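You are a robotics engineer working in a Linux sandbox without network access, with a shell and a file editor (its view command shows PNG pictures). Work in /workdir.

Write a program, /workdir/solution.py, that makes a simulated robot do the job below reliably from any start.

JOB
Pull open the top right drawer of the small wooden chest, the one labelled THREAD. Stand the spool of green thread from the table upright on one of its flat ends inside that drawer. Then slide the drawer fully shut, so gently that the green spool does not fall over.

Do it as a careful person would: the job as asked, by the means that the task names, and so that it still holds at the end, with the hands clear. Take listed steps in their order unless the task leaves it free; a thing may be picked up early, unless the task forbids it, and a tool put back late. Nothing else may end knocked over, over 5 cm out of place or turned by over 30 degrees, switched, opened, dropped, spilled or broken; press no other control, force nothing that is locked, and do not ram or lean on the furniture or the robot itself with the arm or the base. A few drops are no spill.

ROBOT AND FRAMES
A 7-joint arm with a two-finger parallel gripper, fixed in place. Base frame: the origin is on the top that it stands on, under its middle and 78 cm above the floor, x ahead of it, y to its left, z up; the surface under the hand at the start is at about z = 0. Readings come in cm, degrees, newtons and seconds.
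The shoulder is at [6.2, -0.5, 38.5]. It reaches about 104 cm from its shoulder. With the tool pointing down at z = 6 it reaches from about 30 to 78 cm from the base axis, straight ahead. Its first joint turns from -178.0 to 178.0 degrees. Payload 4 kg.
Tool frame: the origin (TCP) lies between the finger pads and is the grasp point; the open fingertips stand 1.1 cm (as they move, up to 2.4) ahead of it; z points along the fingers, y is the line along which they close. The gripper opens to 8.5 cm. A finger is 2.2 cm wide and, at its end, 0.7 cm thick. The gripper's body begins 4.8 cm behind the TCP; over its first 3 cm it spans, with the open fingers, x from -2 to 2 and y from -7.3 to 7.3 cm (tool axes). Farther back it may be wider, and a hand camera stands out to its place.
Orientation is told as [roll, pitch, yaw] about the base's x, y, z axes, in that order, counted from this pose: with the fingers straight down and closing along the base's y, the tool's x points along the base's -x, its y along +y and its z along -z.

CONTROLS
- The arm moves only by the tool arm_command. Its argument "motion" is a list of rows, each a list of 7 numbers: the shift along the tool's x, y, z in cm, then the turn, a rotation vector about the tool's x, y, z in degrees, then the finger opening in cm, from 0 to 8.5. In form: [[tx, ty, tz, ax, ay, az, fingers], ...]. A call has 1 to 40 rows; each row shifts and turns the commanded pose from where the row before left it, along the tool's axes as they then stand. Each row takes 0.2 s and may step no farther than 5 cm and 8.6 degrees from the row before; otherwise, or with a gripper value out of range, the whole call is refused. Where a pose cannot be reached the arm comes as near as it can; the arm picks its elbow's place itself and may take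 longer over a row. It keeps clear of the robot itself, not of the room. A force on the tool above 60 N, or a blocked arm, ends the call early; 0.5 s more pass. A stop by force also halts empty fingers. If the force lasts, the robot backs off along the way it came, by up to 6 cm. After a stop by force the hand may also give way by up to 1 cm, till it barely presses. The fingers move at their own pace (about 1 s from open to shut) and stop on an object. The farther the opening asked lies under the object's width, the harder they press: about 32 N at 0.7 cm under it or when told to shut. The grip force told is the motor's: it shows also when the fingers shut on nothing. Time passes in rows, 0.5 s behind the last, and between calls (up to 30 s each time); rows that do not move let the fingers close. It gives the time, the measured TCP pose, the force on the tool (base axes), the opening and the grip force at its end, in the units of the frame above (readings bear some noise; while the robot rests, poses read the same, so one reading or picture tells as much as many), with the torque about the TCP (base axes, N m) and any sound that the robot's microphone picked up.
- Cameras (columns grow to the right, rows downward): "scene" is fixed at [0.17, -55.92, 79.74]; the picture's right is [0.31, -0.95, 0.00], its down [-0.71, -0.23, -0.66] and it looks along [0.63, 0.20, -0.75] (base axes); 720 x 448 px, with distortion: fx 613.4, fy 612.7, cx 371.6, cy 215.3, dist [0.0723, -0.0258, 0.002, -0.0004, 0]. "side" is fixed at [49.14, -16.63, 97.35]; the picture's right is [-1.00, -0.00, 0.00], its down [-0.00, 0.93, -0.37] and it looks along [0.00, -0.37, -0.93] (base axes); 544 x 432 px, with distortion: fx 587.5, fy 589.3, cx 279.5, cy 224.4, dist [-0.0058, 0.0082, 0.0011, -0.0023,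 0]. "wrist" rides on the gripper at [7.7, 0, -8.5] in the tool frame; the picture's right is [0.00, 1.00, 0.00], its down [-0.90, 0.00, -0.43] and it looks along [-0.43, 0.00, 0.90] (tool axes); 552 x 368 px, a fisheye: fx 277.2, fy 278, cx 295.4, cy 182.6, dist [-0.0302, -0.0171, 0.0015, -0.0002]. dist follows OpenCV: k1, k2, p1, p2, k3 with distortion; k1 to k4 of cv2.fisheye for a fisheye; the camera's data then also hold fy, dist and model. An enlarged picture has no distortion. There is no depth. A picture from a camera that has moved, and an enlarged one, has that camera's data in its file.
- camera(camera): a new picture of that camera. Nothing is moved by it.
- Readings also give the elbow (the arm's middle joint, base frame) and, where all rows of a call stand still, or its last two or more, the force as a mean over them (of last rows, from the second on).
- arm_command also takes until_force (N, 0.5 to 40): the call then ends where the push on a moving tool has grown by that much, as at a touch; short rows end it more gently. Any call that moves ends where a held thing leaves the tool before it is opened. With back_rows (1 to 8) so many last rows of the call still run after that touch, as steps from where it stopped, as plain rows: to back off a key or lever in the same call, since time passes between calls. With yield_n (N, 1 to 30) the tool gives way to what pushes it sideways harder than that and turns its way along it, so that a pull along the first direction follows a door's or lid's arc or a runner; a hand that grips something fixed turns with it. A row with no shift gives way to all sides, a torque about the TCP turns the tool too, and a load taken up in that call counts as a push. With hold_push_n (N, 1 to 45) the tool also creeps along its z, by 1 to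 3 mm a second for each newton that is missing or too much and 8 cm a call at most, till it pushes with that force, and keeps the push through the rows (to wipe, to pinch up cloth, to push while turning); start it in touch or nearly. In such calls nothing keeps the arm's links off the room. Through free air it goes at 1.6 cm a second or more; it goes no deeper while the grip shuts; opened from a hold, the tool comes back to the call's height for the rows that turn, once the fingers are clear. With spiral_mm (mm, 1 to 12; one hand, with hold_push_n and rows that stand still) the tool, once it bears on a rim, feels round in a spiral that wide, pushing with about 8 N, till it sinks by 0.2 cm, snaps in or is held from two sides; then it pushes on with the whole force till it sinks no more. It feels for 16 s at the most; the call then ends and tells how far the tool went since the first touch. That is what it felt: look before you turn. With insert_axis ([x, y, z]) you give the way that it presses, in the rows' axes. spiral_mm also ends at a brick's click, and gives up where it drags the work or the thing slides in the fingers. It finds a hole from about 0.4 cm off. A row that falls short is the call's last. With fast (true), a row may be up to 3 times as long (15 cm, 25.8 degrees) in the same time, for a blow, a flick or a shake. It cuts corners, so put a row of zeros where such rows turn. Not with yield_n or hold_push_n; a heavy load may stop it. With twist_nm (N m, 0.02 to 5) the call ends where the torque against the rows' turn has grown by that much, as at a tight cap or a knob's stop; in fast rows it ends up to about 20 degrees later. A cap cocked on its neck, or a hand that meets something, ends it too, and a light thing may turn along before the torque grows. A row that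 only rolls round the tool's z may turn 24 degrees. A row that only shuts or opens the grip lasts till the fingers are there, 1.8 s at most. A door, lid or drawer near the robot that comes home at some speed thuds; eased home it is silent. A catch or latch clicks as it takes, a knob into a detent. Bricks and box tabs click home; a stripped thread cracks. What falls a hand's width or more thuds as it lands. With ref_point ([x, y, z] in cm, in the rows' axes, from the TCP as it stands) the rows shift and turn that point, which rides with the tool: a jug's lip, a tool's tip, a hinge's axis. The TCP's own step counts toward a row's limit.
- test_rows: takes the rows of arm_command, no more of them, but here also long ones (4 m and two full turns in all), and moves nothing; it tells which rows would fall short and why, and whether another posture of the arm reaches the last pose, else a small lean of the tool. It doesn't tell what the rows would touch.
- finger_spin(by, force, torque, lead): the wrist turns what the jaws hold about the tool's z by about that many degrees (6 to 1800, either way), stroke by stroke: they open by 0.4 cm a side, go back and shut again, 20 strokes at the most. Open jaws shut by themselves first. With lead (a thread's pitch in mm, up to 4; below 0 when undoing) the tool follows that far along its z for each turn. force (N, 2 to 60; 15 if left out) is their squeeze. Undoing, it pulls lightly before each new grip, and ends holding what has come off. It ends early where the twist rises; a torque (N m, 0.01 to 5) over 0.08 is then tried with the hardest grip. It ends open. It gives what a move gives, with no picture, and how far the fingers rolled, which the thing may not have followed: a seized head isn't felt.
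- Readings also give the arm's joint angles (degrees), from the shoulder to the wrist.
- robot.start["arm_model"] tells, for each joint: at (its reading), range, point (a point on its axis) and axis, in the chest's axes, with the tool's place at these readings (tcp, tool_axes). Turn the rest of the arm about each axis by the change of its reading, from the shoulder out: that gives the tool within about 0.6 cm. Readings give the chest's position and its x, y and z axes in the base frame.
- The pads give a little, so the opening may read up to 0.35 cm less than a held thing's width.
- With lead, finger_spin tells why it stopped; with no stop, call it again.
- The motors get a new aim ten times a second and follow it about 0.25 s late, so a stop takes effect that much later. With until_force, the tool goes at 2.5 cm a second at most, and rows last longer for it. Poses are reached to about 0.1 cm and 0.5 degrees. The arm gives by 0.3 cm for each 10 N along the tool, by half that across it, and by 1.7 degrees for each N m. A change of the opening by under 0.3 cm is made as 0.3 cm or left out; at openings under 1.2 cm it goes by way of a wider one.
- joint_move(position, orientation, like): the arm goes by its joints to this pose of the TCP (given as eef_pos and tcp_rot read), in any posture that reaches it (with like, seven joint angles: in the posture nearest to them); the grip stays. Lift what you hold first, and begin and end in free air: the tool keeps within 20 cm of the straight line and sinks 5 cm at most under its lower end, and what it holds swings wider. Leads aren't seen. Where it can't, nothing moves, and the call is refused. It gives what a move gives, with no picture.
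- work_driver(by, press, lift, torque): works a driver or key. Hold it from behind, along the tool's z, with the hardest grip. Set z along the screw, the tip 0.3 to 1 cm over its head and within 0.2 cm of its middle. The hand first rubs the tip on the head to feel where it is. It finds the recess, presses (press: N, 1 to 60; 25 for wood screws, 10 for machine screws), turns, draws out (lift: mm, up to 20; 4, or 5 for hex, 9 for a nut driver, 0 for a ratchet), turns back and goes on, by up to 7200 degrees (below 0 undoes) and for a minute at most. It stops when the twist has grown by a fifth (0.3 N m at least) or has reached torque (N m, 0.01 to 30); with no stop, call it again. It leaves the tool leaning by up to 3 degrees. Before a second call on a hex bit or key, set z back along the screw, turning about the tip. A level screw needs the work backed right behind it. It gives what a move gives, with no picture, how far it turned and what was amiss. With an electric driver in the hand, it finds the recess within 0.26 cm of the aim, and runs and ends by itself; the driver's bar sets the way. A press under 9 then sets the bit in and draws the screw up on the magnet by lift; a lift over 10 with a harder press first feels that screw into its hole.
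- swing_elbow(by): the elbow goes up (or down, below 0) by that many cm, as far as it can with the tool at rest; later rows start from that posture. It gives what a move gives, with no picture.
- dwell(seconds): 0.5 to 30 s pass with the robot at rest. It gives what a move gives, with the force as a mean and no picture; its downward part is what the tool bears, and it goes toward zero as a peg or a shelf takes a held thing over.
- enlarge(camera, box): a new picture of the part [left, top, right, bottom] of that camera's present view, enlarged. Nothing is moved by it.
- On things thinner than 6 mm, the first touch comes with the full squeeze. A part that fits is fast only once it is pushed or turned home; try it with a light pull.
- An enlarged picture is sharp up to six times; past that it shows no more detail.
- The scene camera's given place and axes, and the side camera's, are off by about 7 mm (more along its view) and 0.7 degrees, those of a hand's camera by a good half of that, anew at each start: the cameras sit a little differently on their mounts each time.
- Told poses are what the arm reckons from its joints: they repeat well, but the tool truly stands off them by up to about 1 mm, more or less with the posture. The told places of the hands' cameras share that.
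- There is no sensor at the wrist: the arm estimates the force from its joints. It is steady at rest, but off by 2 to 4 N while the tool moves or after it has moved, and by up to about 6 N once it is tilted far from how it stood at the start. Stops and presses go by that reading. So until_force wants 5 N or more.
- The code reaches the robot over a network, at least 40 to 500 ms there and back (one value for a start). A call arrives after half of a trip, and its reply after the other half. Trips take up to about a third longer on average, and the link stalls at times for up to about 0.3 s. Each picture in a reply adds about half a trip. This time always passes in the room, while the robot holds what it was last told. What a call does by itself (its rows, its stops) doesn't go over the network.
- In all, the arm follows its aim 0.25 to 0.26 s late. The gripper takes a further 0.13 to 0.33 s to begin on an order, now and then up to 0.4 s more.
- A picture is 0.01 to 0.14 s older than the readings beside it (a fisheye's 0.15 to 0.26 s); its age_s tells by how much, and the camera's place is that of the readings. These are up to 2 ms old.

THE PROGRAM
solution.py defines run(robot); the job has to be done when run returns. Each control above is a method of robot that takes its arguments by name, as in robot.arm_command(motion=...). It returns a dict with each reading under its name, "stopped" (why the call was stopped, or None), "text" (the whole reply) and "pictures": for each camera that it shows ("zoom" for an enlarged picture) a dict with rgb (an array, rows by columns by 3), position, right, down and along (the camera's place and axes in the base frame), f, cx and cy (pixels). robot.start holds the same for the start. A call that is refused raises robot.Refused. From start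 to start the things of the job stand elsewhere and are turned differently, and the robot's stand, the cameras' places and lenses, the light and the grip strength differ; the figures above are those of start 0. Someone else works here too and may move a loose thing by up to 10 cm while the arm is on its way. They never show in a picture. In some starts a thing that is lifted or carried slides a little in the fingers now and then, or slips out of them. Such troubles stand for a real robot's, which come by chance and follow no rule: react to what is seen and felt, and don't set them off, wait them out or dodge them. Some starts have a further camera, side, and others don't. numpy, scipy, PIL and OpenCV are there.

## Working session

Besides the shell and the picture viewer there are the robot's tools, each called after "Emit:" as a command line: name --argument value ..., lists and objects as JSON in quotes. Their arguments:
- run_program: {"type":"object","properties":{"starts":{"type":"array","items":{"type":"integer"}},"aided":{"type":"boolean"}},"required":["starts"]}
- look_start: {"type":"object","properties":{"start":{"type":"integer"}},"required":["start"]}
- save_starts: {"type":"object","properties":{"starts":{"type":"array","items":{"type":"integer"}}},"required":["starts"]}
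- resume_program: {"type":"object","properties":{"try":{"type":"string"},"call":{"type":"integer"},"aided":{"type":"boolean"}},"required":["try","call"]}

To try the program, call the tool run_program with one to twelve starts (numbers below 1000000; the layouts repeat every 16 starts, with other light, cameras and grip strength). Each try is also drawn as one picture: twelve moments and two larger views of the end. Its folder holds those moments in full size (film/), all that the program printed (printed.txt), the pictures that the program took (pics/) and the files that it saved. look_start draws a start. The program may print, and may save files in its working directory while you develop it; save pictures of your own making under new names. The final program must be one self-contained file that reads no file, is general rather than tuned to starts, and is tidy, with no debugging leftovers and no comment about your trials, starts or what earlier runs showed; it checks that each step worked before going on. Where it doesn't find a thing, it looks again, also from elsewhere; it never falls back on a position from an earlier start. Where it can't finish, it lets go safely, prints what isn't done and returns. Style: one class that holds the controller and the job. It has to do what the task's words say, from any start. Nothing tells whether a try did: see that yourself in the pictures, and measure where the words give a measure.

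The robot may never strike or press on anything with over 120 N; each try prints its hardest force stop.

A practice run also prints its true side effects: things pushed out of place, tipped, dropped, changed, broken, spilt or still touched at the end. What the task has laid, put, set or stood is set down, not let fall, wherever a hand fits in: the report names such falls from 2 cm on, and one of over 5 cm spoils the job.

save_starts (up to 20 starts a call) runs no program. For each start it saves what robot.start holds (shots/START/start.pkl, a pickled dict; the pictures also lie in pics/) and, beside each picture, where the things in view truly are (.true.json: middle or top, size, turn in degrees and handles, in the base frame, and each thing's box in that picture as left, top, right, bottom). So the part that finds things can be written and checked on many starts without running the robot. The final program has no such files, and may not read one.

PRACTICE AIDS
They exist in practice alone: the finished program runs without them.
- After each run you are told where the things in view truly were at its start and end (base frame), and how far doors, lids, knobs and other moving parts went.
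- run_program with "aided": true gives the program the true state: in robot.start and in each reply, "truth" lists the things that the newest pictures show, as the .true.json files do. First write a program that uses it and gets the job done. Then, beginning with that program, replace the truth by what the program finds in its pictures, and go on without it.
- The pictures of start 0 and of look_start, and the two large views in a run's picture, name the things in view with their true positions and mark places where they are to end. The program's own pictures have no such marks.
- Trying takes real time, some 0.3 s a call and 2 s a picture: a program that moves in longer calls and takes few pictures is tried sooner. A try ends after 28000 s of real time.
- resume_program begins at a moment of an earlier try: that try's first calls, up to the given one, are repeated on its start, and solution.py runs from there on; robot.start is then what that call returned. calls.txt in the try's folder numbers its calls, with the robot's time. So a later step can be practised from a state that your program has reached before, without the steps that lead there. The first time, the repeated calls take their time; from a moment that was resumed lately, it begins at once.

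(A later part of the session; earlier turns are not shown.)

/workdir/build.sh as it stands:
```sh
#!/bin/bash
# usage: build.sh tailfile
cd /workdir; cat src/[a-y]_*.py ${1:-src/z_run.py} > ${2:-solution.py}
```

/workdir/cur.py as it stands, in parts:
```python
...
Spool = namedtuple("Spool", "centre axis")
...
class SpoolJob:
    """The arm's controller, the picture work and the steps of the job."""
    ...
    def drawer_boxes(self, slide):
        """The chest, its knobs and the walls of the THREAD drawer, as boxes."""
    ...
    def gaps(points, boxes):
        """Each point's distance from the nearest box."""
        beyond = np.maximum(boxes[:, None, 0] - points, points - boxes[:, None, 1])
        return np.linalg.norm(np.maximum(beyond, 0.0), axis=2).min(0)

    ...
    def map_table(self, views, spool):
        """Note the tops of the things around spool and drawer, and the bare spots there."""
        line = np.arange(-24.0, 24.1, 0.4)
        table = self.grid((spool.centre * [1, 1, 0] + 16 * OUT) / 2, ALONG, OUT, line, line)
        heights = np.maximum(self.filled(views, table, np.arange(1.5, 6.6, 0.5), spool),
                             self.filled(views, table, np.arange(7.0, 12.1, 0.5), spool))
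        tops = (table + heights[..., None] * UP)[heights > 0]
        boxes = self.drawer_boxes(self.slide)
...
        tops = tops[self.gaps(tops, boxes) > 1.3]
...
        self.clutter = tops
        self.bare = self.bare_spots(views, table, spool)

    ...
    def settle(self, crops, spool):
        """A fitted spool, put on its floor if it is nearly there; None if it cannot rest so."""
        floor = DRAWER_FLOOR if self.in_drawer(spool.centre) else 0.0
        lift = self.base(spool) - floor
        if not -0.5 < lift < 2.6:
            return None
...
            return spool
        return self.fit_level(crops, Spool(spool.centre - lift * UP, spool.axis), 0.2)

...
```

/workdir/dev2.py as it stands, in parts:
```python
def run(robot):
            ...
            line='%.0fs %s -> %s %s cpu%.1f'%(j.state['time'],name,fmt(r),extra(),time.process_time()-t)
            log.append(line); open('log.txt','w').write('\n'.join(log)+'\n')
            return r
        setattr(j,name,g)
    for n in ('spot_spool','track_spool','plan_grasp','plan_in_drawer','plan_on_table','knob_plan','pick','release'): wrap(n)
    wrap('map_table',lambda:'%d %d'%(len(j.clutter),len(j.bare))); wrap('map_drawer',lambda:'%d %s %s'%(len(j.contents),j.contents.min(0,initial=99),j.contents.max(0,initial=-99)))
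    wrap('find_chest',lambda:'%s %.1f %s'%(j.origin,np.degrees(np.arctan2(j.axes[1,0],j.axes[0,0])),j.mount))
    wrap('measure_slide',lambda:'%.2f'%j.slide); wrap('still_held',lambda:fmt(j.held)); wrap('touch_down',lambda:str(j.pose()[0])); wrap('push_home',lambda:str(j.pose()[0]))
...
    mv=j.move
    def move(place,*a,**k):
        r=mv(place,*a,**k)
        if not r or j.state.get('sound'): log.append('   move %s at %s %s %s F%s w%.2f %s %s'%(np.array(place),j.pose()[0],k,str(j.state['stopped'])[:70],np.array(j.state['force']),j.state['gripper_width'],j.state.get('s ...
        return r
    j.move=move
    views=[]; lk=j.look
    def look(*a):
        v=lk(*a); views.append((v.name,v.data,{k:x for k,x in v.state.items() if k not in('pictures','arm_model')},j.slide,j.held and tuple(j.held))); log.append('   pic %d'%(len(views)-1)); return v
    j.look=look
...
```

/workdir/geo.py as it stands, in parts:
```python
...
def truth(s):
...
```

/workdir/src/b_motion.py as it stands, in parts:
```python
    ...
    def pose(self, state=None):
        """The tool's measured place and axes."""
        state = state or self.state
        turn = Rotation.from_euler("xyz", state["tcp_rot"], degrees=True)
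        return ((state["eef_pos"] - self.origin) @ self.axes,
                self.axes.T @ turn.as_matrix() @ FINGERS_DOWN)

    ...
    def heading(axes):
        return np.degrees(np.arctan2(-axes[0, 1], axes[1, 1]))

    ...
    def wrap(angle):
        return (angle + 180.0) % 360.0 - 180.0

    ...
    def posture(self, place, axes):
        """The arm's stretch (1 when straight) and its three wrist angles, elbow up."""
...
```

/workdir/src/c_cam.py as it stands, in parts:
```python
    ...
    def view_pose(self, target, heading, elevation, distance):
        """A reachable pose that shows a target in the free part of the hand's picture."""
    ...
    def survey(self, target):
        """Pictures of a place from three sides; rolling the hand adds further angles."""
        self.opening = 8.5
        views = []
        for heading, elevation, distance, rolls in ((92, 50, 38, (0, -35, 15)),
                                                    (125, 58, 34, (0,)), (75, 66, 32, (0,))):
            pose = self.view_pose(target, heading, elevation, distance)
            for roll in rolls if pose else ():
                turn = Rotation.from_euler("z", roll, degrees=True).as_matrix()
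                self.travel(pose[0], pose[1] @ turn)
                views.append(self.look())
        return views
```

View /workdir/view/m.jpg

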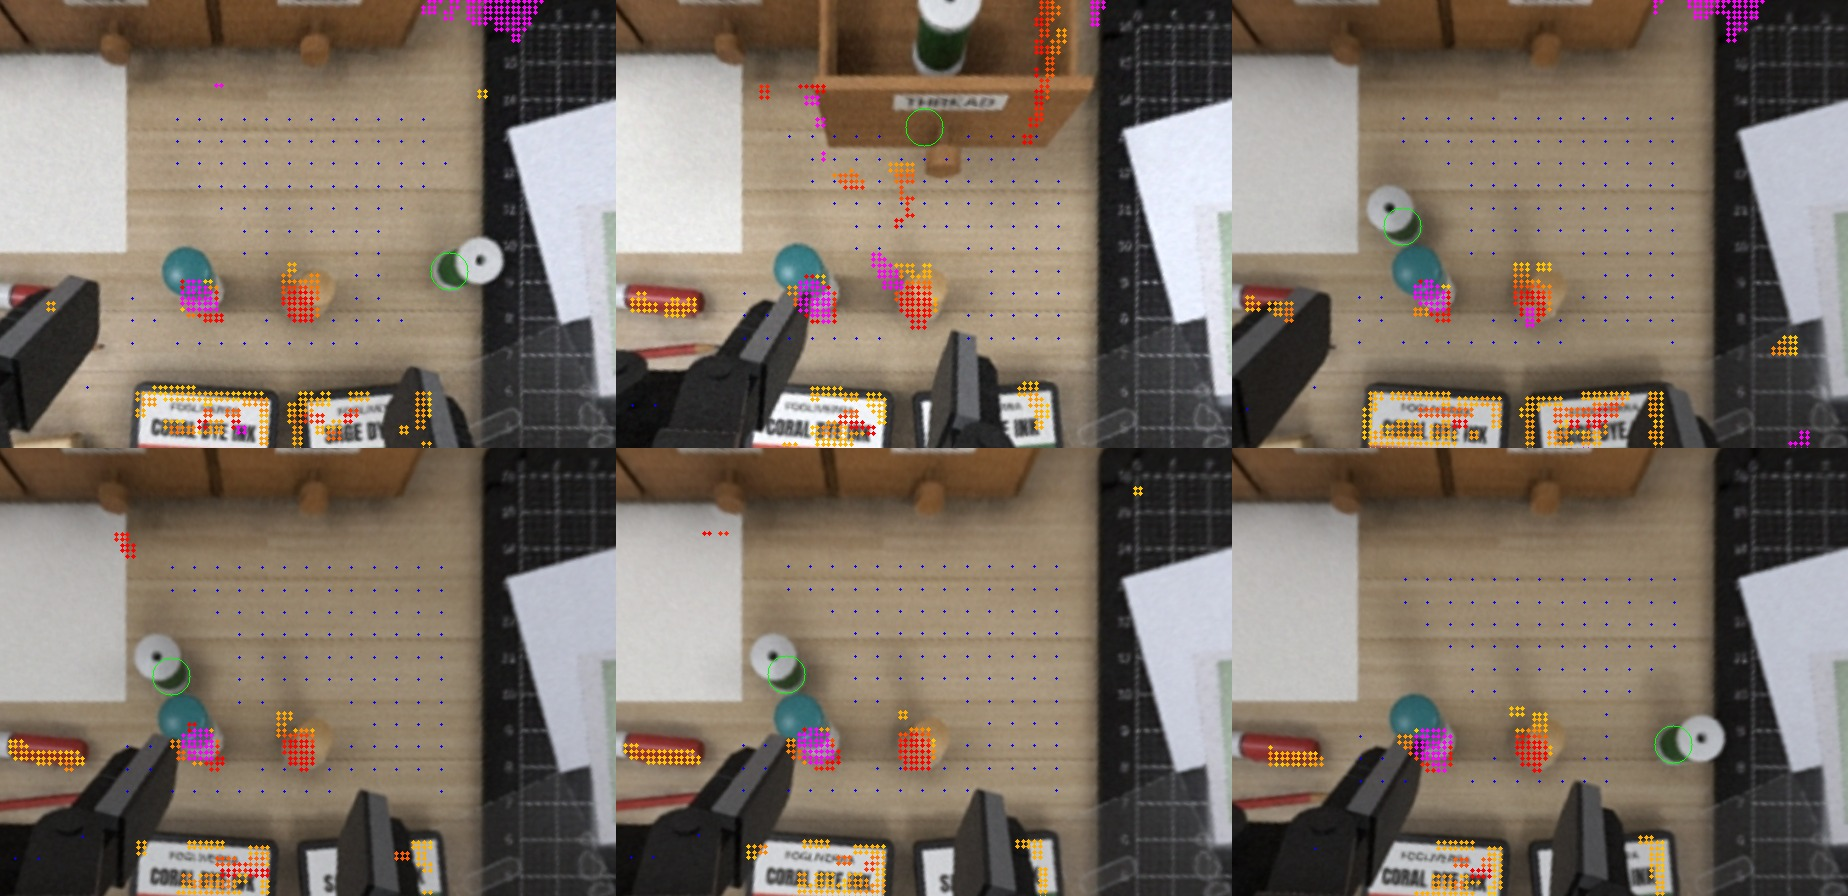

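```bash
cd /workdir; python3 - <<'E'
s=open('src/e_room.py').read()
a=s.index('        boxes = self.drawer_boxes(self.slide)\n        boxes[0, 1, 1]'); b=s.index('        self.bare = self.bare_spots')
s=s[:a]+'''        boxes = self.drawer_boxes(self.slide)
        tops = tops[self.gaps(tops, boxes[:1]) > 2.3]
        tops = tops[self.gaps(tops, boxes) > 1.3]
        if self.slide > 1.0:
            # The open drawer blurs the map around it, so the earlier map holds there.
            drawer = boxes[1:6] * [[1, 1, 0], [1, 1, 2]]
            tops = np.concatenate([tops[self.gaps(tops, drawer) > 4.5],
                                   self.clutter[self.gaps(self.clutter, drawer) <= 4.5]])
        self.clutter = tops
'''+s[b:]
open('src/e_room.py','w').write(s)
s=open('src/c_cam.py').read()
s=s.replace('''        views = []
        for heading, elevation''','''        self.opening = 8.5
        views = []
        for heading, elevation''')
open('src/c_cam.py','w').write(s)
s=open('src/f_spool.py').read()
s=s.replace("if lift > 0.35:","if lift > 0.42:")
open('src/f_spool.py','w').write(s)
s=open('dev2.py').read()
s=s.replace("""log.append('   move %s at %s %s %s F%s w%.2f %s'%(np.array(place),j.pose()[0],k,j.state['stopped'],np.array(j.state['force']),j.state['gripper_width'],j.state.get('sound','')))""",
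"""log.append('   move %s at %s %s %s F%s w%.2f %s %s'%(np.array(place),j.pose()[0],k,str(j.state['stopped'])[:70],np.array(j.state['force']),j.state['gripper_width'],j.state.get('sound',''),'' if j.state['stopped'] else np.array(j.state['joint angles']).round()))""")
s=s.replace("    mv=j.move\n","    wrap('unflip',lambda:str(np.array(j.state['joint angles']).round()))\n    mv=j.move\n")
open('dev2.py','w').write(s)
E
./build.sh dev2.py; ./build.sh empty.py cur.py; cat src/b_motion.py | sed -n 25,50p; python3 t_plan.py | cut -c1-100 | paste - - - - | sed 's/knob lean 45//; s/way \[0. 0. 1.\]//g; s/Plan(\[[^]]*\]//g; s/  */ /g'
python3 - <<'E'
from dv2 import *
for l in range(16):
    st,o,C,sp=truth(l); j=cur.SpoolJob(types.SimpleNamespace(start=st)); j.origin=o-1.73*C[:,1]; j.axes=C
    out=[]
    for t,h,e,d in (([4,2,7.],92,45,38),([0,8,3.],92,50,38),([0,8,3.],125,58,34),([0,8,3.],75,66,32),([0,5,7.7],100,85,22)):
        p=j.view_pose(np.array(t),h,e,d); out.append(p and '%d/%d %s'%(j.heading(p[1]),np.degrees(np.arcsin(p[1][2,0])),np.array(j.posture(*p)[1:]).round().astype(int).tolist()))
    if l in(0,2,3,4,11,15): print(l,out)
E
```

```text
        return (self.shoulder - self.origin) @ self.axes - point

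    def bearing(self, point):
        """The heading from a point to the robot."""
        way = self.to_shoulder(point)
        return np.degrees(np.arctan2(way[1], way[0]))

    def posture(self, place, axes):
        """The arm's stretch (1 when straight) and its three wrist angles, elbow up."""
        way = -self.to_shoulder(place - self.hand_length * axes[:, 2])
        span = np.linalg.norm(way)
        side = self.unit(np.cross(UP, way))
        cosine = (self.forearm ** 2 + span ** 2 - self.upper_arm ** 2) / (2 * self.forearm * span)
        forearm = Rotation.from_rotvec(side * np.arccos(np.clip(cosine, -1, 1))).apply(way / span)
        hinge = np.cross(forearm, axes[:, 2])
        sines = [hinge @ np.cross(side, forearm), np.linalg.norm(hinge), hinge @ axes[:, 0]]
        angles = np.arctan2(sines, [hinge @ side, forearm @ axes[:, 2], -hinge @ axes[:, 1]])
        return span / (self.upper_arm + self.forearm), *np.degrees(angles)

    def reachable(self, place, axes):
        """Whether the joints stay well inside their ranges and the wrist stays bent."""
        stretch, roll, bend, twist = self.posture(place, axes)
        return (0.40 < stretch < 0.955 and abs(roll) < 135 and 16 < bend < 105 and abs(twist) < 155)

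    def path(self, start, goal, step, twist=0.0):
        """Poses from start to goal that turn the way the last joint can."""
0 [11.6 7.73 2.15] 	 shut head 139 lean 20 op 5.0 room 1.98) 	 open None 0.2	 put head 57 lean 20 op 4.1 room 2.00) 0.1
1 [-10.1 15.43 2.15] 	 shut head 86 lean 20 op 5.0 room 2.00) 	 open head 86 lean 20 op 5.0 room 2.00) 0.1	 put head 101 lean 20 op 4.1 room 0.88) 1.9
2 [11.24 7.6 2.15] 	 shut head 140 lean 20 op 5.0 room 2.00) 	 open None 0.2	 put head 59 lean 20 op 4.1 room 2.00) 0.1
3 [-4.74 7.88 2.15] 	 shut head 132 lean 20 op 5.0 room 2.00) 	 open None 0.8	 put head 149 lean 20 op 4.1 room 2.00) 0.1
4 [ 4.6 10.53 2.15] 	 shut head -118 lean 12 op 5.0 room 1.91) 	 open None 1.3	 put head 72 lean 12 op 4.1 room 2.00) 0.1
5 [10.11 10. 2.15] 	 shut head 156 lean 12 way [-0.19 0.08 0.98] op 5.0 room 1.29) 	 open None 0.5	 put head 164 lean 12 op 4.1 room 2.00) 0.1
6 [-5.37 8.94 2.15] 	 shut head 117 lean 20 op 5.0 room 2.00) 	 open None 1.1	 put head 59 lean 20 op 4.1 room 2.00) 0.1
7 [-7.71 8.31 2.15] 	 shut head 100 lean 20 op 5.0 room 2.00) 	 open None 1.0	 put head 149 lean 20 op 4.1 room 2.00) 0.1
8 [-8.8 10.33 2.15] 	 shut head 98 lean 20 op 5.0 room 2.00) 	 open head 158 lean 26 op 5.0 room 0.48) 1.4	 put head 57 lean 20 op 4.1 room 2.00) 0.1
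9 [-10.7 6.23 2.15] 	 shut head 80 lean 20 op 5.0 room 2.00) 	 open head 155 lean 26 op 5.0 room 1.51) 1.6	 put head 116 lean 26 op 4.1 room 0.69) 2.1
10 [-6.9 9.63 2.15] 	 shut head 84 lean 20 op 5.0 room 2.00) 	 open None 1.2	 put head 57 lean 20 op 4.1 room 2.00) 0.1
11 [-9.12 11.84 2.15] 	 shut head 104 lean 20 op 5.0 room 2.00) 	 open head 89 lean 26 way [0.01 0.44 0.9 ] op 5.0 room 1.35) 1.0	 put head 120 lean 26 op 4.1 room 0.69) 1.7
12 [-9.76 4.13 2.15] 	 shut head 69 lean 20 op 5.0 room 1.89) 	 open None 1.9	 put head 168 lean 20 op 4.1 room 2.00) 0.1
13 [ 4.3 12.53 2.15] 	 shut head -102 lean 20 op 5.0 room 1.03) 	 open None 1.9	 put head 57 lean 20 op 4.1 room 2.00) 0.1
14 [-3. 11.43 2.15] 	 shut head 178 lean 20 op 5.0 room 2.00) 	 open None 1.1	 put head 57 lean 20 op 4.1 room 2.00) 0.1
15 [ 9.8 12.23 2.15] 	 shut head -94 lean 12 op 5.0 room 1.96) 	 open None 1.0	 put head 63 lean 12 op 4.1 room 2.00) 0.1
0 ['92/56 [78, 58, -140]', '92/52 [75, 54, -145]', '110/44 [111, 33, -153]', '75/36 [43, 59, -111]', '99/17 [15, 44, -49]']
2 ['92/56 [75, 59, -137]', '92/52 [72, 55, -142]', '110/44 [105, 33, -148]', '75/36 [42, 62, -110]', '99/17 [15, 46, -51]']
3 ['92/56 [73, 59, -127]', '92/52 [71, 55, -132]', '125/44 [132, 19, -149]', '75/36 [39, 69, -99]', '99/17 [13, 58, -46]']
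4 ['92/56 [78, 59, -149]', '92/52 [74, 55, -154]', '125/24 [14, 20, -25]', '75/36 [46, 54, -120]', '99/17 [19, 36, -54]']
11 ['92/56 [71, 62, -129]', '92/52 [68, 58, -134]', '125/44 [125, 24, -149]', '75/36 [39, 69, -104]', '99/17 [15, 53, -52]']
15 ['92/56 [71, 63, -148]', '92/52 [66, 59, -152]', '125/34 [71, 16, -94]', '75/36 [44, 58, -123]', '99/17 [22, 35, -63]']
```

```bash
cd /workdir; sed -i 's/16 < bend < 105/19 < bend < 105/; s/abs(roll) < 135/abs(roll) < 125/' src/b_motion.py; sed -i 's/(125, 58, 34, (0,))/(120, 58, 33, (0,))/' src/c_cam.py; ./build.sh dev2.py; ./build.sh empty.py cur.py
cat > lg.sh <<'E'
#!/bin/bash
# compact log of runs
for r in "$@"; do echo "== $r"; grep -v "map_table\|knob_plan\|track_spool -> Spool\|^   pic" runs/$r/log.txt | sed 's/ cpu[0-9.]*//; s/ # [0-9]*\( # [0-9]*\)* # \([0-9]*\)$/ #..\2/; s/way \[0. 0. 1.\] //; s/Spool(centre=//; s/axis=//; s/stopped in row [0-9]*: //; s/the force on the tool changed by as much as was a[a-z ;]*/touch /; s/  */ /g' | cut -c1-150; done
E
chmod +x lg.sh
```

```text
(no output)
```

Emit:
run_program --starts '[15,16,20,29]'

```text
start 15: the program ran to its end; ended at 389 s after 190 calls; force stops 0; side effects: none; picture: runs/007_start15/film.png
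truly, at the start (base frame, cm): thread drawer middle [59.6, 42.7, 9.1], slid to 0.0 (shut 0.0, open 10.5); thread spool middle [41.7, 52.5, 2.2], turned -116.0 degrees; white card layer middle [42.9, 21.9, 0.6], its own corners [[34.7, 25.2, 0.7], [37.6, 14.8, 0.6], [51.1, 18.5, 0.6], [48.2, 28.9, 0.6]], 100% lying open; green dandelion panel middle [37.1, 18.1, 0.7], its own corners [[31.1, 21.5, 0.7], [31.7, 13.9, 0.7], [43.1, 14.7, 0.7], [42.5, 22.4, 0.7]], 100% lying open; floral paper panel middle [36.9, 18.3, 0.7], its own corners [[29.7, 22.5, 0.6], [30.9, 12.5, 0.6], [44.1, 14.1, 0.7], [43.0, 24.0, 0.7]], 100% lying open; flower mug sticker middle [34.2, 16.8, 0.8], turned -90.0 degrees; black birthday card middle [43.1, 2.0, 0.6], its own corners [[38.1, 3.8, 0.6], [42.4, -3.2, 0.6], [48.0, 0.3, 0.6], [43.7, 7.3, 0.6]], 100% lying open; left clip middle [29.3, 0.3, 4.2], turned to 62.0 degrees (shut 0.0, open 95.0); pen pot middle [64.5, 26.5, 4.9], turned -90.0 degrees; pink tape roll middle [63.5, 16.0, 0.7], turned -90.0 degrees; puffball stamp middle [28.3, 23.2, 0.8], turned -90.0 degrees; white tape roll middle [63.5, 7.0, 0.7], turned -90.0 degrees; champagne powder tub middle [31.4, -4.3, 2.7], turned -67.0 degrees; clear stamp sheet middle [25.8, 26.7, 0.6], turned -66.0 degrees; big dandelion stamp middle [22.9, 21.9, 0.8], turned -90.0 degrees; wish stamp middle [27.6, 30.1, 0.8], turned -90.0 degrees
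truly, at the end (base frame, cm): thread drawer middle [59.6, 42.7, 9.1], slid to -0.0 (shut 0.0, open 10.5); thread spool middle [58.7, 42.6, 9.9], turned 88.0 degrees; clips drawer middle [59.6, 55.5, 9.1], slid to 0.0 (shut 0.0, open 10.5); glue stick middle [37.0, 50.0, 4.9], turned -90.0 degrees; spare drawer middle [59.6, 42.7, 2.5], slid to 0.0 (shut 0.0, open 10.5); ink blending tool middle [36.5, 43.0, 3.4], turned -90.0 degrees; tags drawer middle [59.6, 55.5, 2.5], slid to 0.0 (shut 0.0, open 10.5); pen pot middle [64.5, 26.5, 4.9], turned -90.0 degrees; sage ink lid middle [27.0, 38.5, 1.3], turned -85.0 degrees; buttons drawer middle [59.6, 68.3, 9.1], slid to 0.0 (shut 0.0, open 10.5); white card layer middle [42.9, 21.9, 0.6], its own corners [[34.7, 25.2, 0.7], [37.6, 14.8, 0.6], [51.1, 18.5, 0.6], [48.2, 28.9, 0.6]], 100% lying open; coral ink lid middle [27.0, 50.0, 1.3], turned -94.0 degrees; sage ink pad middle [27.0, 38.5, 0.8], turned -85.0 degrees; coral ink pad middle [27.0, 50.0, 0.8], turned -94.0 degrees; large ivory card sheet middle [46.8, 66.5, 0.0], its own corners [[39.8, 77.3, 0.0], [39.8, 55.7, 0.0], [53.8, 55.7, 0.0], [53.8, 77.3, 0.0]], 100% lying open; wish stamp middle [27.6, 30.1, 0.8], turned -90.0 degrees
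truly, parts that move: thread drawer slides from 0 (shut) to 105 (open) mm: 0 at the start, 0 to 101.1 on the way, -0 at the end; left clip turns from 0 (shut) to 95 (open) degrees: 62 at the start, 62 to 62 on the way, 62 at the end; clips drawer slides from 0 (shut) to 105 (open) mm: 0 at the start, 0 to 0 on the way, 0 at the end; tags drawer slides from 0 (shut) to 105 (open) mm: 0 at the start, 0 to 0 on the way, 0 at the end; buttons drawer slides from 0 (shut) to 105 (open) mm: 0 at the start, 0 to 0 on the way, 0 at the end; spare drawer slides from 0 (shut) to 105 (open) mm: 0 at the start, 0 to 0 on the way, 0 at the end
The green spool stands in the THREAD drawer, and the drawer is shut.

start 16: the program ran to its end; ended at 217 s after 103 calls; force stops 0; side effects: none; picture: runs/007_start16/film.png
truly, at the start (base frame, cm): thread drawer middle [52.7, -64.6, 9.1], slid to 0.0 (shut 0.0, open 10.5); thread spool middle [64.3, -51.2, 2.2], turned 76.0 degrees; green dandelion panel middle [28.1, -42.1, 0.7], its own corners [[31.5, -36.1, 0.7], [23.8, -36.7, 0.7], [24.7, -48.1, 0.7], [32.4, -47.5, 0.7]], 100% lying open; floral paper panel middle [28.3, -41.9, 0.7], its own corners [[32.4, -34.7, 0.6], [22.5, -35.9, 0.6], [24.1, -49.2, 0.7], [34.0, -48.0, 0.7]], 100% lying open; flower mug sticker middle [26.8, -39.2, 0.8], turned 180.0 degrees; white card layer middle [31.9, -47.9, 0.6], its own corners [[35.2, -39.7, 0.7], [24.8, -42.6, 0.6], [28.5, -56.1, 0.6], [38.9, -53.2, 0.6]], 100% lying open; left clip middle [10.3, -34.3, 4.2], turned to 62.0 degrees (shut 0.0, open 95.0); black birthday card middle [12.0, -48.1, 0.6], its own corners [[13.8, -43.1, 0.6], [6.8, -47.4, 0.6], [10.2, -53.0, 0.6], [17.2, -48.7, 0.6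]], 100% lying open; big dandelion stamp middle [31.9, -27.9, 0.8], turned 180.0 degrees; clear stamp sheet middle [36.7, -30.8, 0.6], turned -156.0 degrees; second dandelion stamp middle [33.8, -28.0, 0.8], turned 180.0 degrees; wish stamp middle [40.1, -32.6, 0.8], turned 180.0 degrees; hello stamp middle [39.1, -28.9, 0.8], turned 180.0 degrees; love stamp middle [37.7, -26.8, 0.8], turned 180.0 degrees; thank you stamp middle [36.9, -25.0, 0.8], turned 180.0 degrees; champagne powder tub middle [5.6, -36.4, 2.7], turned -157.0 degrees
truly, at the end (base frame, cm): thread drawer middle [52.7, -64.6, 9.1], slid to 0.0 (shut 0.0, open 10.5); thread spool middle [52.7, -63.8, 9.9], turned 38.0 degrees; glue stick middle [60.0, -42.0, 4.9], turned 180.0 degrees; ink blending tool middle [53.0, -41.5, 3.4], turned 180.0 degrees; clips drawer middle [65.5, -64.6, 9.1], slid to 0.0 (shut 0.0, open 10.5); spare drawer middle [52.7, -64.6, 2.5], slid to 0.0 (shut 0.0, open 10.5); tags drawer middle [65.5, -64.6, 2.5], slid to 0.0 (shut 0.0, open 10.5); sage ink lid middle [48.5, -32.0, 1.3], turned -175.0 degrees; coral ink lid middle [60.0, -32.0, 1.3], turned 176.0 degrees; sage ink pad middle [48.5, -32.0, 0.8], turned -175.0 degrees; white card layer middle [31.9, -47.9, 0.6], its own corners [[35.2, -39.7, 0.7], [24.8, -42.6, 0.6], [28.5, -56.1, 0.6], [38.9, -53.2, 0.6]], 100% lying open; spare gift tag middle [68.1, -66.4, 1.1], its own corners [[65.8, -63.6, 1.1], [65.8, -70.6, 1.1], [70.4, -70.6, 1.1], [70.4, -63.6, 1.1]], 100% lying open; pen pot middle [36.5, -69.5, 4.9], turned 180.0 degrees; wish stamp middle [40.1, -32.6, 0.8], turned 180.0 degrees; buttons drawer middle [78.3, -64.6, 9.1], slid to 0.0 (shut 0.0, open 10.5); marker pen middle [75.0, -41.6, 0.9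], turned 175.0 degrees
truly, parts that move: thread drawer slides from 0 (shut) to 105 (open) mm: 0 at the start, 0 to 98.8 on the way, 0 at the end; left clip turns from 0 (shut) to 95 (open) degrees: 62 at the start, 62 to 62 on the way, 62 at the end; clips drawer slides from 0 (shut) to 105 (open) mm: 0 at the start, 0 to 0 on the way, 0 at the end; tags drawer slides from 0 (shut) to 105 (open) mm: 0 at the start, 0 to 0 on the way, 0 at the end; buttons drawer slides from 0 (shut) to 105 (open) mm: 0 at the start, 0 to 0 on the way, 0 at the end; spare drawer slides from 0 (shut) to 105 (open) mm: 0 at the start, 0 to 0 on the way, 0 at the end; erasers drawer slides from 0 (shut) to 105 (open) mm: 0 at the start, 0 to 0 on the way, 0 at the end; peg jaw turns from 0 (shut) to 9 (open) degrees: -0 at the start, -0 to -0 on the way, -0 at the end
The green spool stands in the THREAD drawer, and the drawer is shut.

start 20: the program ran to its end; ended at 221 s after 104 calls; force stops 0; side effects: none; picture: runs/007_start20/film.png
truly, at the start (base frame, cm): thread drawer middle [47.7, -59.6, 9.1], slid to 0.0 (shut 0.0, open 10.5); thread spool middle [52.3, -43.4, 2.2], turned -166.0 degrees; glue stick middle [55.0, -37.0, 4.9], turned -180.0 degrees; ink blending tool middle [48.0, -36.5, 3.4], turned 180.0 degrees; sage ink lid middle [43.5, -27.0, 1.3], turned -175.0 degrees; coral ink lid middle [55.0, -27.0, 1.3], turned 176.0 degrees; sage ink pad middle [43.5, -27.0, 0.8], turned -175.0 degrees; coral ink pad middle [55.0, -27.0, 0.8], turned 176.0 degrees; wish stamp middle [35.1, -27.6, 0.8], turned 180.0 degrees; blank black card middle [43.5, -16.5, 0.0], its own corners [[47.4, -13.0, 0.0], [39.2, -13.4, 0.0], [39.6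, -20.0, 0.0], [47.8, -19.6, 0.0]], 100% lying open; blank cream card middle [55.0, -16.5, 0.0], its own corners [[59.7, -13.5, 0.0], [50.7, -12.9, 0.0], [50.3, -19.5, 0.0], [59.3, -20.1, 0.0]], 100% lying open; hello stamp middle [34.1, -23.9, 0.8], turned 180.0 degrees; love stamp middle [32.7, -21.8, 0.8], turned 180.0 degrees; thanks wood stamp middle [66.0, -25.5, 1.3], turned -174.0 degrees; clear stamp sheet middle [31.7, -25.8, 0.6], turned -156.0 degrees; thank you stamp middle [31.9, -20.0, 0.8], turned 180.0 degrees
truly, at the end (base frame, cm): thread drawer middle [47.7, -59.6, 9.1], slid to 0.0 (shut 0.0, open 10.5); thread spool middle [47.6, -58.6, 9.9], turned 54.0 degrees; glue stick middle [55.0, -37.0, 4.9], turned -180.0 degrees; ink blending tool middle [48.0, -36.5, 3.4], turned 180.0 degrees; clips drawer middle [60.5, -59.6, 9.1], slid to 0.0 (shut 0.0, open 10.5); spare drawer middle [47.7, -59.6, 2.5], slid to 0.0 (shut 0.0, open 10.5); tags drawer middle [60.5, -59.6, 2.5], slid to 0.0 (shut 0.0, open 10.5); sage ink lid middle [43.5, -27.0, 1.3], turned -175.0 degrees; coral ink lid middle [55.0, -27.0, 1.3], turned 176.0 degrees; sage ink pad middle [43.5, -27.0, 0.8], turned -175.0 degrees; coral ink pad middle [55.0, -27.0, 0.8], turned 176.0 degrees; pen pot middle [31.5, -64.5, 4.9], turned 180.0 degrees; white card layer middle [26.9, -42.9, 0.6], its own corners [[30.2, -34.7, 0.7], [19.8, -37.6, 0.6], [23.5, -51.1, 0.6], [33.9, -48.2, 0.6]], 100% lying open; wish stamp middle [35.1, -27.6, 0.8], turned 180.0 degrees; buttons drawer middle [73.3, -59.6, 9.1], slid to 0.0 (shut 0.0, open 10.5); marker pen middle [70.0, -36.6, 0.9], turned 175.0 degrees
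truly, parts that move: thread drawer slides from 0 (shut) to 105 (open) mm: 0 at the start, 0 to 97.5 on the way, 0 at the end; clips drawer slides from 0 (shut) to 105 (open) mm: 0 at the start, 0 to 0 on the way, 0 at the end; spare drawer slides from 0 (shut) to 105 (open) mm: 0 at the start, 0 to 0 on the way, 0 at the end; tags drawer slides from 0 (shut) to 105 (open) mm: 0 at the start, 0 to 0 on the way, 0 at the end; buttons drawer slides from 0 (shut) to 105 (open) mm: 0 at the start, 0 to 0 on the way, 0 at the end; peg jaw turns from 0 (shut) to 9 (open) degrees: -0 at the start, -0 to -0 on the way, -0 at the end
The green spool stands in the THREAD drawer, and the drawer is shut.

start 29: the program ran to its end; ended at 203 s after 104 calls; force stops 0; side effects: none; picture: runs/007_start29/film.png
truly, at the start (base frame, cm): thread drawer middle [47.7, -59.6, 9.1], slid to 0.0 (shut 0.0, open 10.5); thread spool middle [52.0, -41.4, 2.2], turned 95.0 degrees; thread drawer top [47.7, -61.4, 7.7], turned -180.0 degrees; thread spool middle [60.0, -3.0, 2.2], turned -180.0 degrees; blank cream card middle [55.0, -16.5, 0.0], its own corners [[59.7, -13.5, 0.0], [50.7, -12.9, 0.0], [50.3, -19.5, 0.0], [59.3, -20.1, 0.0]], 100% lying open; blank black card middle [43.5, -16.5, 0.0], its own corners [[47.4, -13.0, 0.0], [39.2, -13.4, 0.0], [39.6, -20.0, 0.0], [47.8, -19.6, 0.0]], 100% lying open; kraft gift tag middle [66.5, -16.0, 0.0], its own corners [[69.1, -13.5, 0.0], [62.1, -14.0, 0.0], [62.5, -18.6, 0.0], [69.5, -18.1, 0.0]], 100% lying open; coral ink lid middle [55.0, -27.0, 1.3], turned 176.0 degrees; coral ink pad middle [55.0, -27.0, 0.8], turned 176.0 degrees; sage ink lid middle [43.5, -27.0, 1.3], turned -175.0 degrees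; thanks wood stamp middle [66.0, -25.5, 1.3], turned -174.0 degrees; sage ink pad middle [43.5, -27.0, 0.8], turned -175.0 degrees; thank you stamp middle [31.9, -20.0, 0.8], turned 180.0 degrees; love stamp middle [32.7, -21.8, 0.8], turned 180.0 degrees; hello stamp middle [34.1, -23.9, 0.8], turned 180.0 degrees; white gift tag middle [77.5, -16.0, 0.0], its own corners [[80.5, -14.0, 0.0], [73.5, -13.3, 0.0], [73.1, -17.9, 0.0], [80.1, -18.5, 0.0]], 100% lying open
truly, at the end (base frame, cm): thread drawer middle [47.7, -59.6, 9.1], slid to 0.0 (shut 0.0, open 10.5); thread spool middle [47.8, -58.6, 9.9], turned 117.0 degrees; thread drawer top [47.7, -61.4, 7.7], turned -180.0 degrees; glue stick middle [55.0, -37.0, 4.9], turned -180.0 degrees; ink blending tool middle [48.0, -36.5, 3.4], turned 180.0 degrees; clips drawer middle [60.5, -59.6, 9.1], slid to 0.0 (shut 0.0, open 10.5); spare drawer middle [47.7, -59.6, 2.5], slid to 0.0 (shut 0.0, open 10.5); tags drawer middle [60.5, -59.6, 2.5], slid to 0.0 (shut 0.0, open 10.5); spare gift tag middle [57.9, -61.4, 1.1], its own corners [[55.6, -58.6, 1.1], [55.6, -65.6, 1.1], [60.2, -65.6, 1.1], [60.2, -58.6, 1.1]], 100% lying open; sage ink lid middle [43.5, -27.0, 1.3], turned -175.0 degrees; coral ink lid middle [55.0, -27.0, 1.3], turned 176.0 degrees; sage ink pad middle [43.5, -27.0, 0.8], turned -175.0 degrees; coral ink pad middle [55.0, -27.0, 0.8], turned 176.0 degrees; white card layer middle [26.9, -42.9, 0.6], its own corners [[30.2, -34.7, 0.7], [19.8, -37.6, 0.6], [23.5, -51.1, 0.6], [33.9, -48.2, 0.6]], 100% lying open; pen pot middle [31.5, -64.5, 4.9], turned 180.0 degrees; wish stamp middle [35.1, -27.6, 0.8], turned 180.0 degrees
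truly, parts that move: thread drawer slides from 0 (shut) to 105 (open) mm: 0 at the start, 0 to 97.2 on the way, 0 at the end; clips drawer slides from 0 (shut) to 105 (open) mm: 0 at the start, 0 to 0 on the way, 0 at the end; spare drawer slides from 0 (shut) to 105 (open) mm: 0 at the start, 0 to 0 on the way, 0 at the end; tags drawer slides from 0 (shut) to 105 (open) mm: 0 at the start, 0 to 0 on the way, 0 at the end
The green spool stands in the THREAD drawer, and the drawer is shut.
```

```bash
cd /workdir; ./lg.sh 007_start15 007_start20 | grep -v "^[0-9]*s measure\|map_drawer\|touch_down"; for r in 16 29; do ./lg.sh 007_start$r | grep "False\|None F\|unflip\|Plan"; done
```

```text
== 007_start15
26s find_chest -> list6 [53.96 42.65 0. ] 90.0 [ 0.11 0.19 0.31 0.09 -0.26 0.22]
26s spot_spool -> ([ 9.83, 12.14, 2.15]), ([0., 0., 1.])) 
26s plan_grasp -> Plan([ 9.82 12.03 4.44] head -94 lean 12 op 5.0 room 1.95) 
26s plan_grasp -> None # 6
58s still_held -> True ([-0.42, 0. , 2.2 ]), ([ 0.21, 0.01, -0.98]))
58s pick -> True 
58s plan_on_table -> Plan([-9.46 15.71 4.39] head 76 lean 12 op 4.2 room 2.00) # 10
66s still_held -> True ([-0.52, 0. , 2.45]), ([ 0.21, 0.01, -0.98]))
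 move [-9.46 15.71 3.49] at [-9.44 15.66 4.44] {'until_force': 6} touch F[0.3 0.3 1.5] w2.76 
85s release -> [-9.47 15.67 1.93] #..15
100s spot_spool -> ([-9.56, 15.54, 2.15]), ([0., 0., 1.])) 
100s plan_grasp -> Plan([-9.51 15.72 4.42] head 76 lean 20 op 5.0 room 2.00) 
100s plan_grasp -> Plan([-9.51 15.72 4.42] head 76 lean 20 op 5.0 room 2.00) 
137s track_spool -> None 
140s pick -> False #..25
159s spot_spool -> ([-5.35, 11.29, 2.15]), ([0., 0., 1.])) 
159s plan_grasp -> None 
159s plan_grasp -> Plan([-5.53 11.24 4.42] head -164 lean 20 op 5.0 room 2.00) 
 move [ 0.02 1.8 11.32] at [ 0.01 2.48 11.32] {'step': 0.15, 'until_force': 10} touch F[-0.1 0.5 1.2] w1.80 
182s push_home -> None [ 0.01 2.48 11.32] # 26
204s spot_spool -> ([-5.34, 11.32, 2.15]), ([0., 0., 1.])) 
204s plan_grasp -> Plan([-5.3 11.51 4.42] head 76 lean 20 op 5.0 room 2.00) 
204s plan_grasp -> None # 32
230s still_held -> True ([-0.6 , 0. , 2.24]), ([ 0.34, -0. , -0.94]))
230s pick -> True 
230s plan_on_table -> Plan([-8.98 17.05 4.46] head 63 lean 20 op 4.2 room 2.00) # 36
234s still_held -> True ([-0.6 , 0. , 2.24]), ([ 0.34, -0. , -0.94]))
 move [-8.98 17.05 3.56] at [-8.93 17.02 4.48] {'until_force': 6} touch F[3. 1.8 1. ] w2.76 
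253s release -> [-9.04 16.84 2.17] #..41
267s spot_spool -> ([-9.1 , 16.78, 2.15]), ([0., 0., 1.])) 
267s plan_grasp -> Plan([-9.02 16.95 4.42] head 62 lean 20 op 5.0 room 2.00) 
267s plan_grasp -> Plan([-9.02 16.95 4.42] head 62 lean 20 op 5.0 room 2.00) 
317s still_held -> True ([-0.61, 0. , 2.08]), ([ 0.34, -0. , -0.94]))
317s pick -> True 
317s plan_in_drawer -> Plan([-0.04 5.44 12.01] head 105 lean 20 op 4.2 room 0.77) # 48
323s still_held -> True ([-0.61, 0. , 2.08]), ([ 0.34, -0. , -0.94]))
 move [-0.04 5.44 11.11] at [ 0. 5.38 12.09] {'until_force': 6} touch F[1.5 1.3 1. ] w2.76 
338s release -> [0.03 5.25 9.93] #..54
358s spot_spool -> ([-0.06, 5.25, 9.85]), ([0., 0., 1.])) 
 move [ 0.02 1.8 11.39] at [ 0.05 2.48 11.38] {'step': 0.15, 'until_force': 10} touch F[-1.9 3.2 0.3] w1.80 
383s push_home -> None [ 0.05 2.48 11.38] # 55
== 007_start20
20s find_chest -> list6 [ 47.68 -53.95 0. ] -0.2 [-0.02 -0.07 -0.31 -0.06 -0.04 0.3 ]
20s spot_spool -> ([ 4.61, 10.42, 2.15]), ([0., 0., 1.])) 
20s plan_grasp -> Plan([ 4.56 10.32 4.44] head -118 lean 12 op 5.0 room 1.79) 
20s plan_grasp -> None # 6
53s still_held -> True ([-0.38, -0. , 2.33]), ([ 0.21, 0. , -0.98]))
53s pick -> True 
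53s plan_on_table -> Plan([-8.86 16.52 4.51] head 72 lean 12 op 4.1 room 2.00) # 10
61s still_held -> True ([-0.38, -0. , 2.43]), ([ 0.21, 0. , -0.98]))
 move [-8.86 16.52 3.61] at [-8.86 16.5 4.49] {'until_force': 6} touch F[-0.9 -0.9 1.1] w2.72 
81s release -> [-8.91 16.36 2.03] #..15
96s spot_spool -> ([-8.85, 16.21, 2.15]), ([0., 0., 1.])) 
96s plan_grasp -> Plan([-8.79 16.39 4.42] head 72 lean 20 op 5.0 room 1.95) 
96s plan_grasp -> Plan([-8.79 16.39 4.42] head 72 lean 20 op 5.0 room 1.95) 
148s still_held -> True ([-0.55, -0. , 2.15]), ([ 0.34, -0. , -0.94]))
148s pick -> True 
148s plan_in_drawer -> Plan([-0.05 5.18 12.06] head 101 lean 20 op 4.1 room 0.81) # 22
155s still_held -> True ([-0.6, 0. , 2.2]), ([ 0.34, -0. , -0.94]))
 move [-0.05 5.18 11.16] at [-0.06 5.16 12.11] {'until_force': 6} touch F[ 1.8 -0.8 0.8] w2.72 
171s release -> [-0.02 4.97 9.84] #..28
190s spot_spool -> ([-0.15, 5.03, 9.85]), ([0., 0., 1.])) 
 move [ 0.01 2.34 10.99] at [ 0.02 3.03 10.97] {'step': 0.15, 'until_force': 10} touch F[ 0.1 -1.3 0.7] w1.80 
214s push_home -> None [ 0.02 3.03 10.97] # 29
21s plan_grasp -> Plan([11.54 7.69 4.42] head 139 lean 20 op 5.0 room 1.97) 
48s plan_on_table -> Plan([-8.48 16.72 4.42] head 58 lean 20 op 4.1 room 2.00) # 10
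90s plan_grasp -> Plan([-8.61 16.66 4.42] head 58 lean 20 op 5.0 room 2.00) 
90s plan_grasp -> Plan([-8.61 16.66 4.42] head 58 lean 20 op 5.0 room 2.00) 
143s plan_in_drawer -> Plan([-0.04 5.28 12.1 ] head 101 lean 20 op 4.1 room 0.85) # 22
24s plan_grasp -> Plan([ 4.31 12.45 4.45] head 94 lean 0 op 5.0 room 1.15) 
50s plan_on_table -> Plan([-9.05 17.43 4.48] head 73 lean -0 op 4.2 room 2.00) # 10
86s plan_grasp -> Plan([-9.02 17.55 4.42] head 58 lean 20 op 5.0 room 2.00) 
86s plan_grasp -> Plan([-9.02 17.55 4.42] head 58 lean 20 op 5.0 room 2.00) 
135s plan_in_drawer -> Plan([-0.03 5.11 12.12] head 101 lean 20 op 4.2 room 0.90) # 22
```

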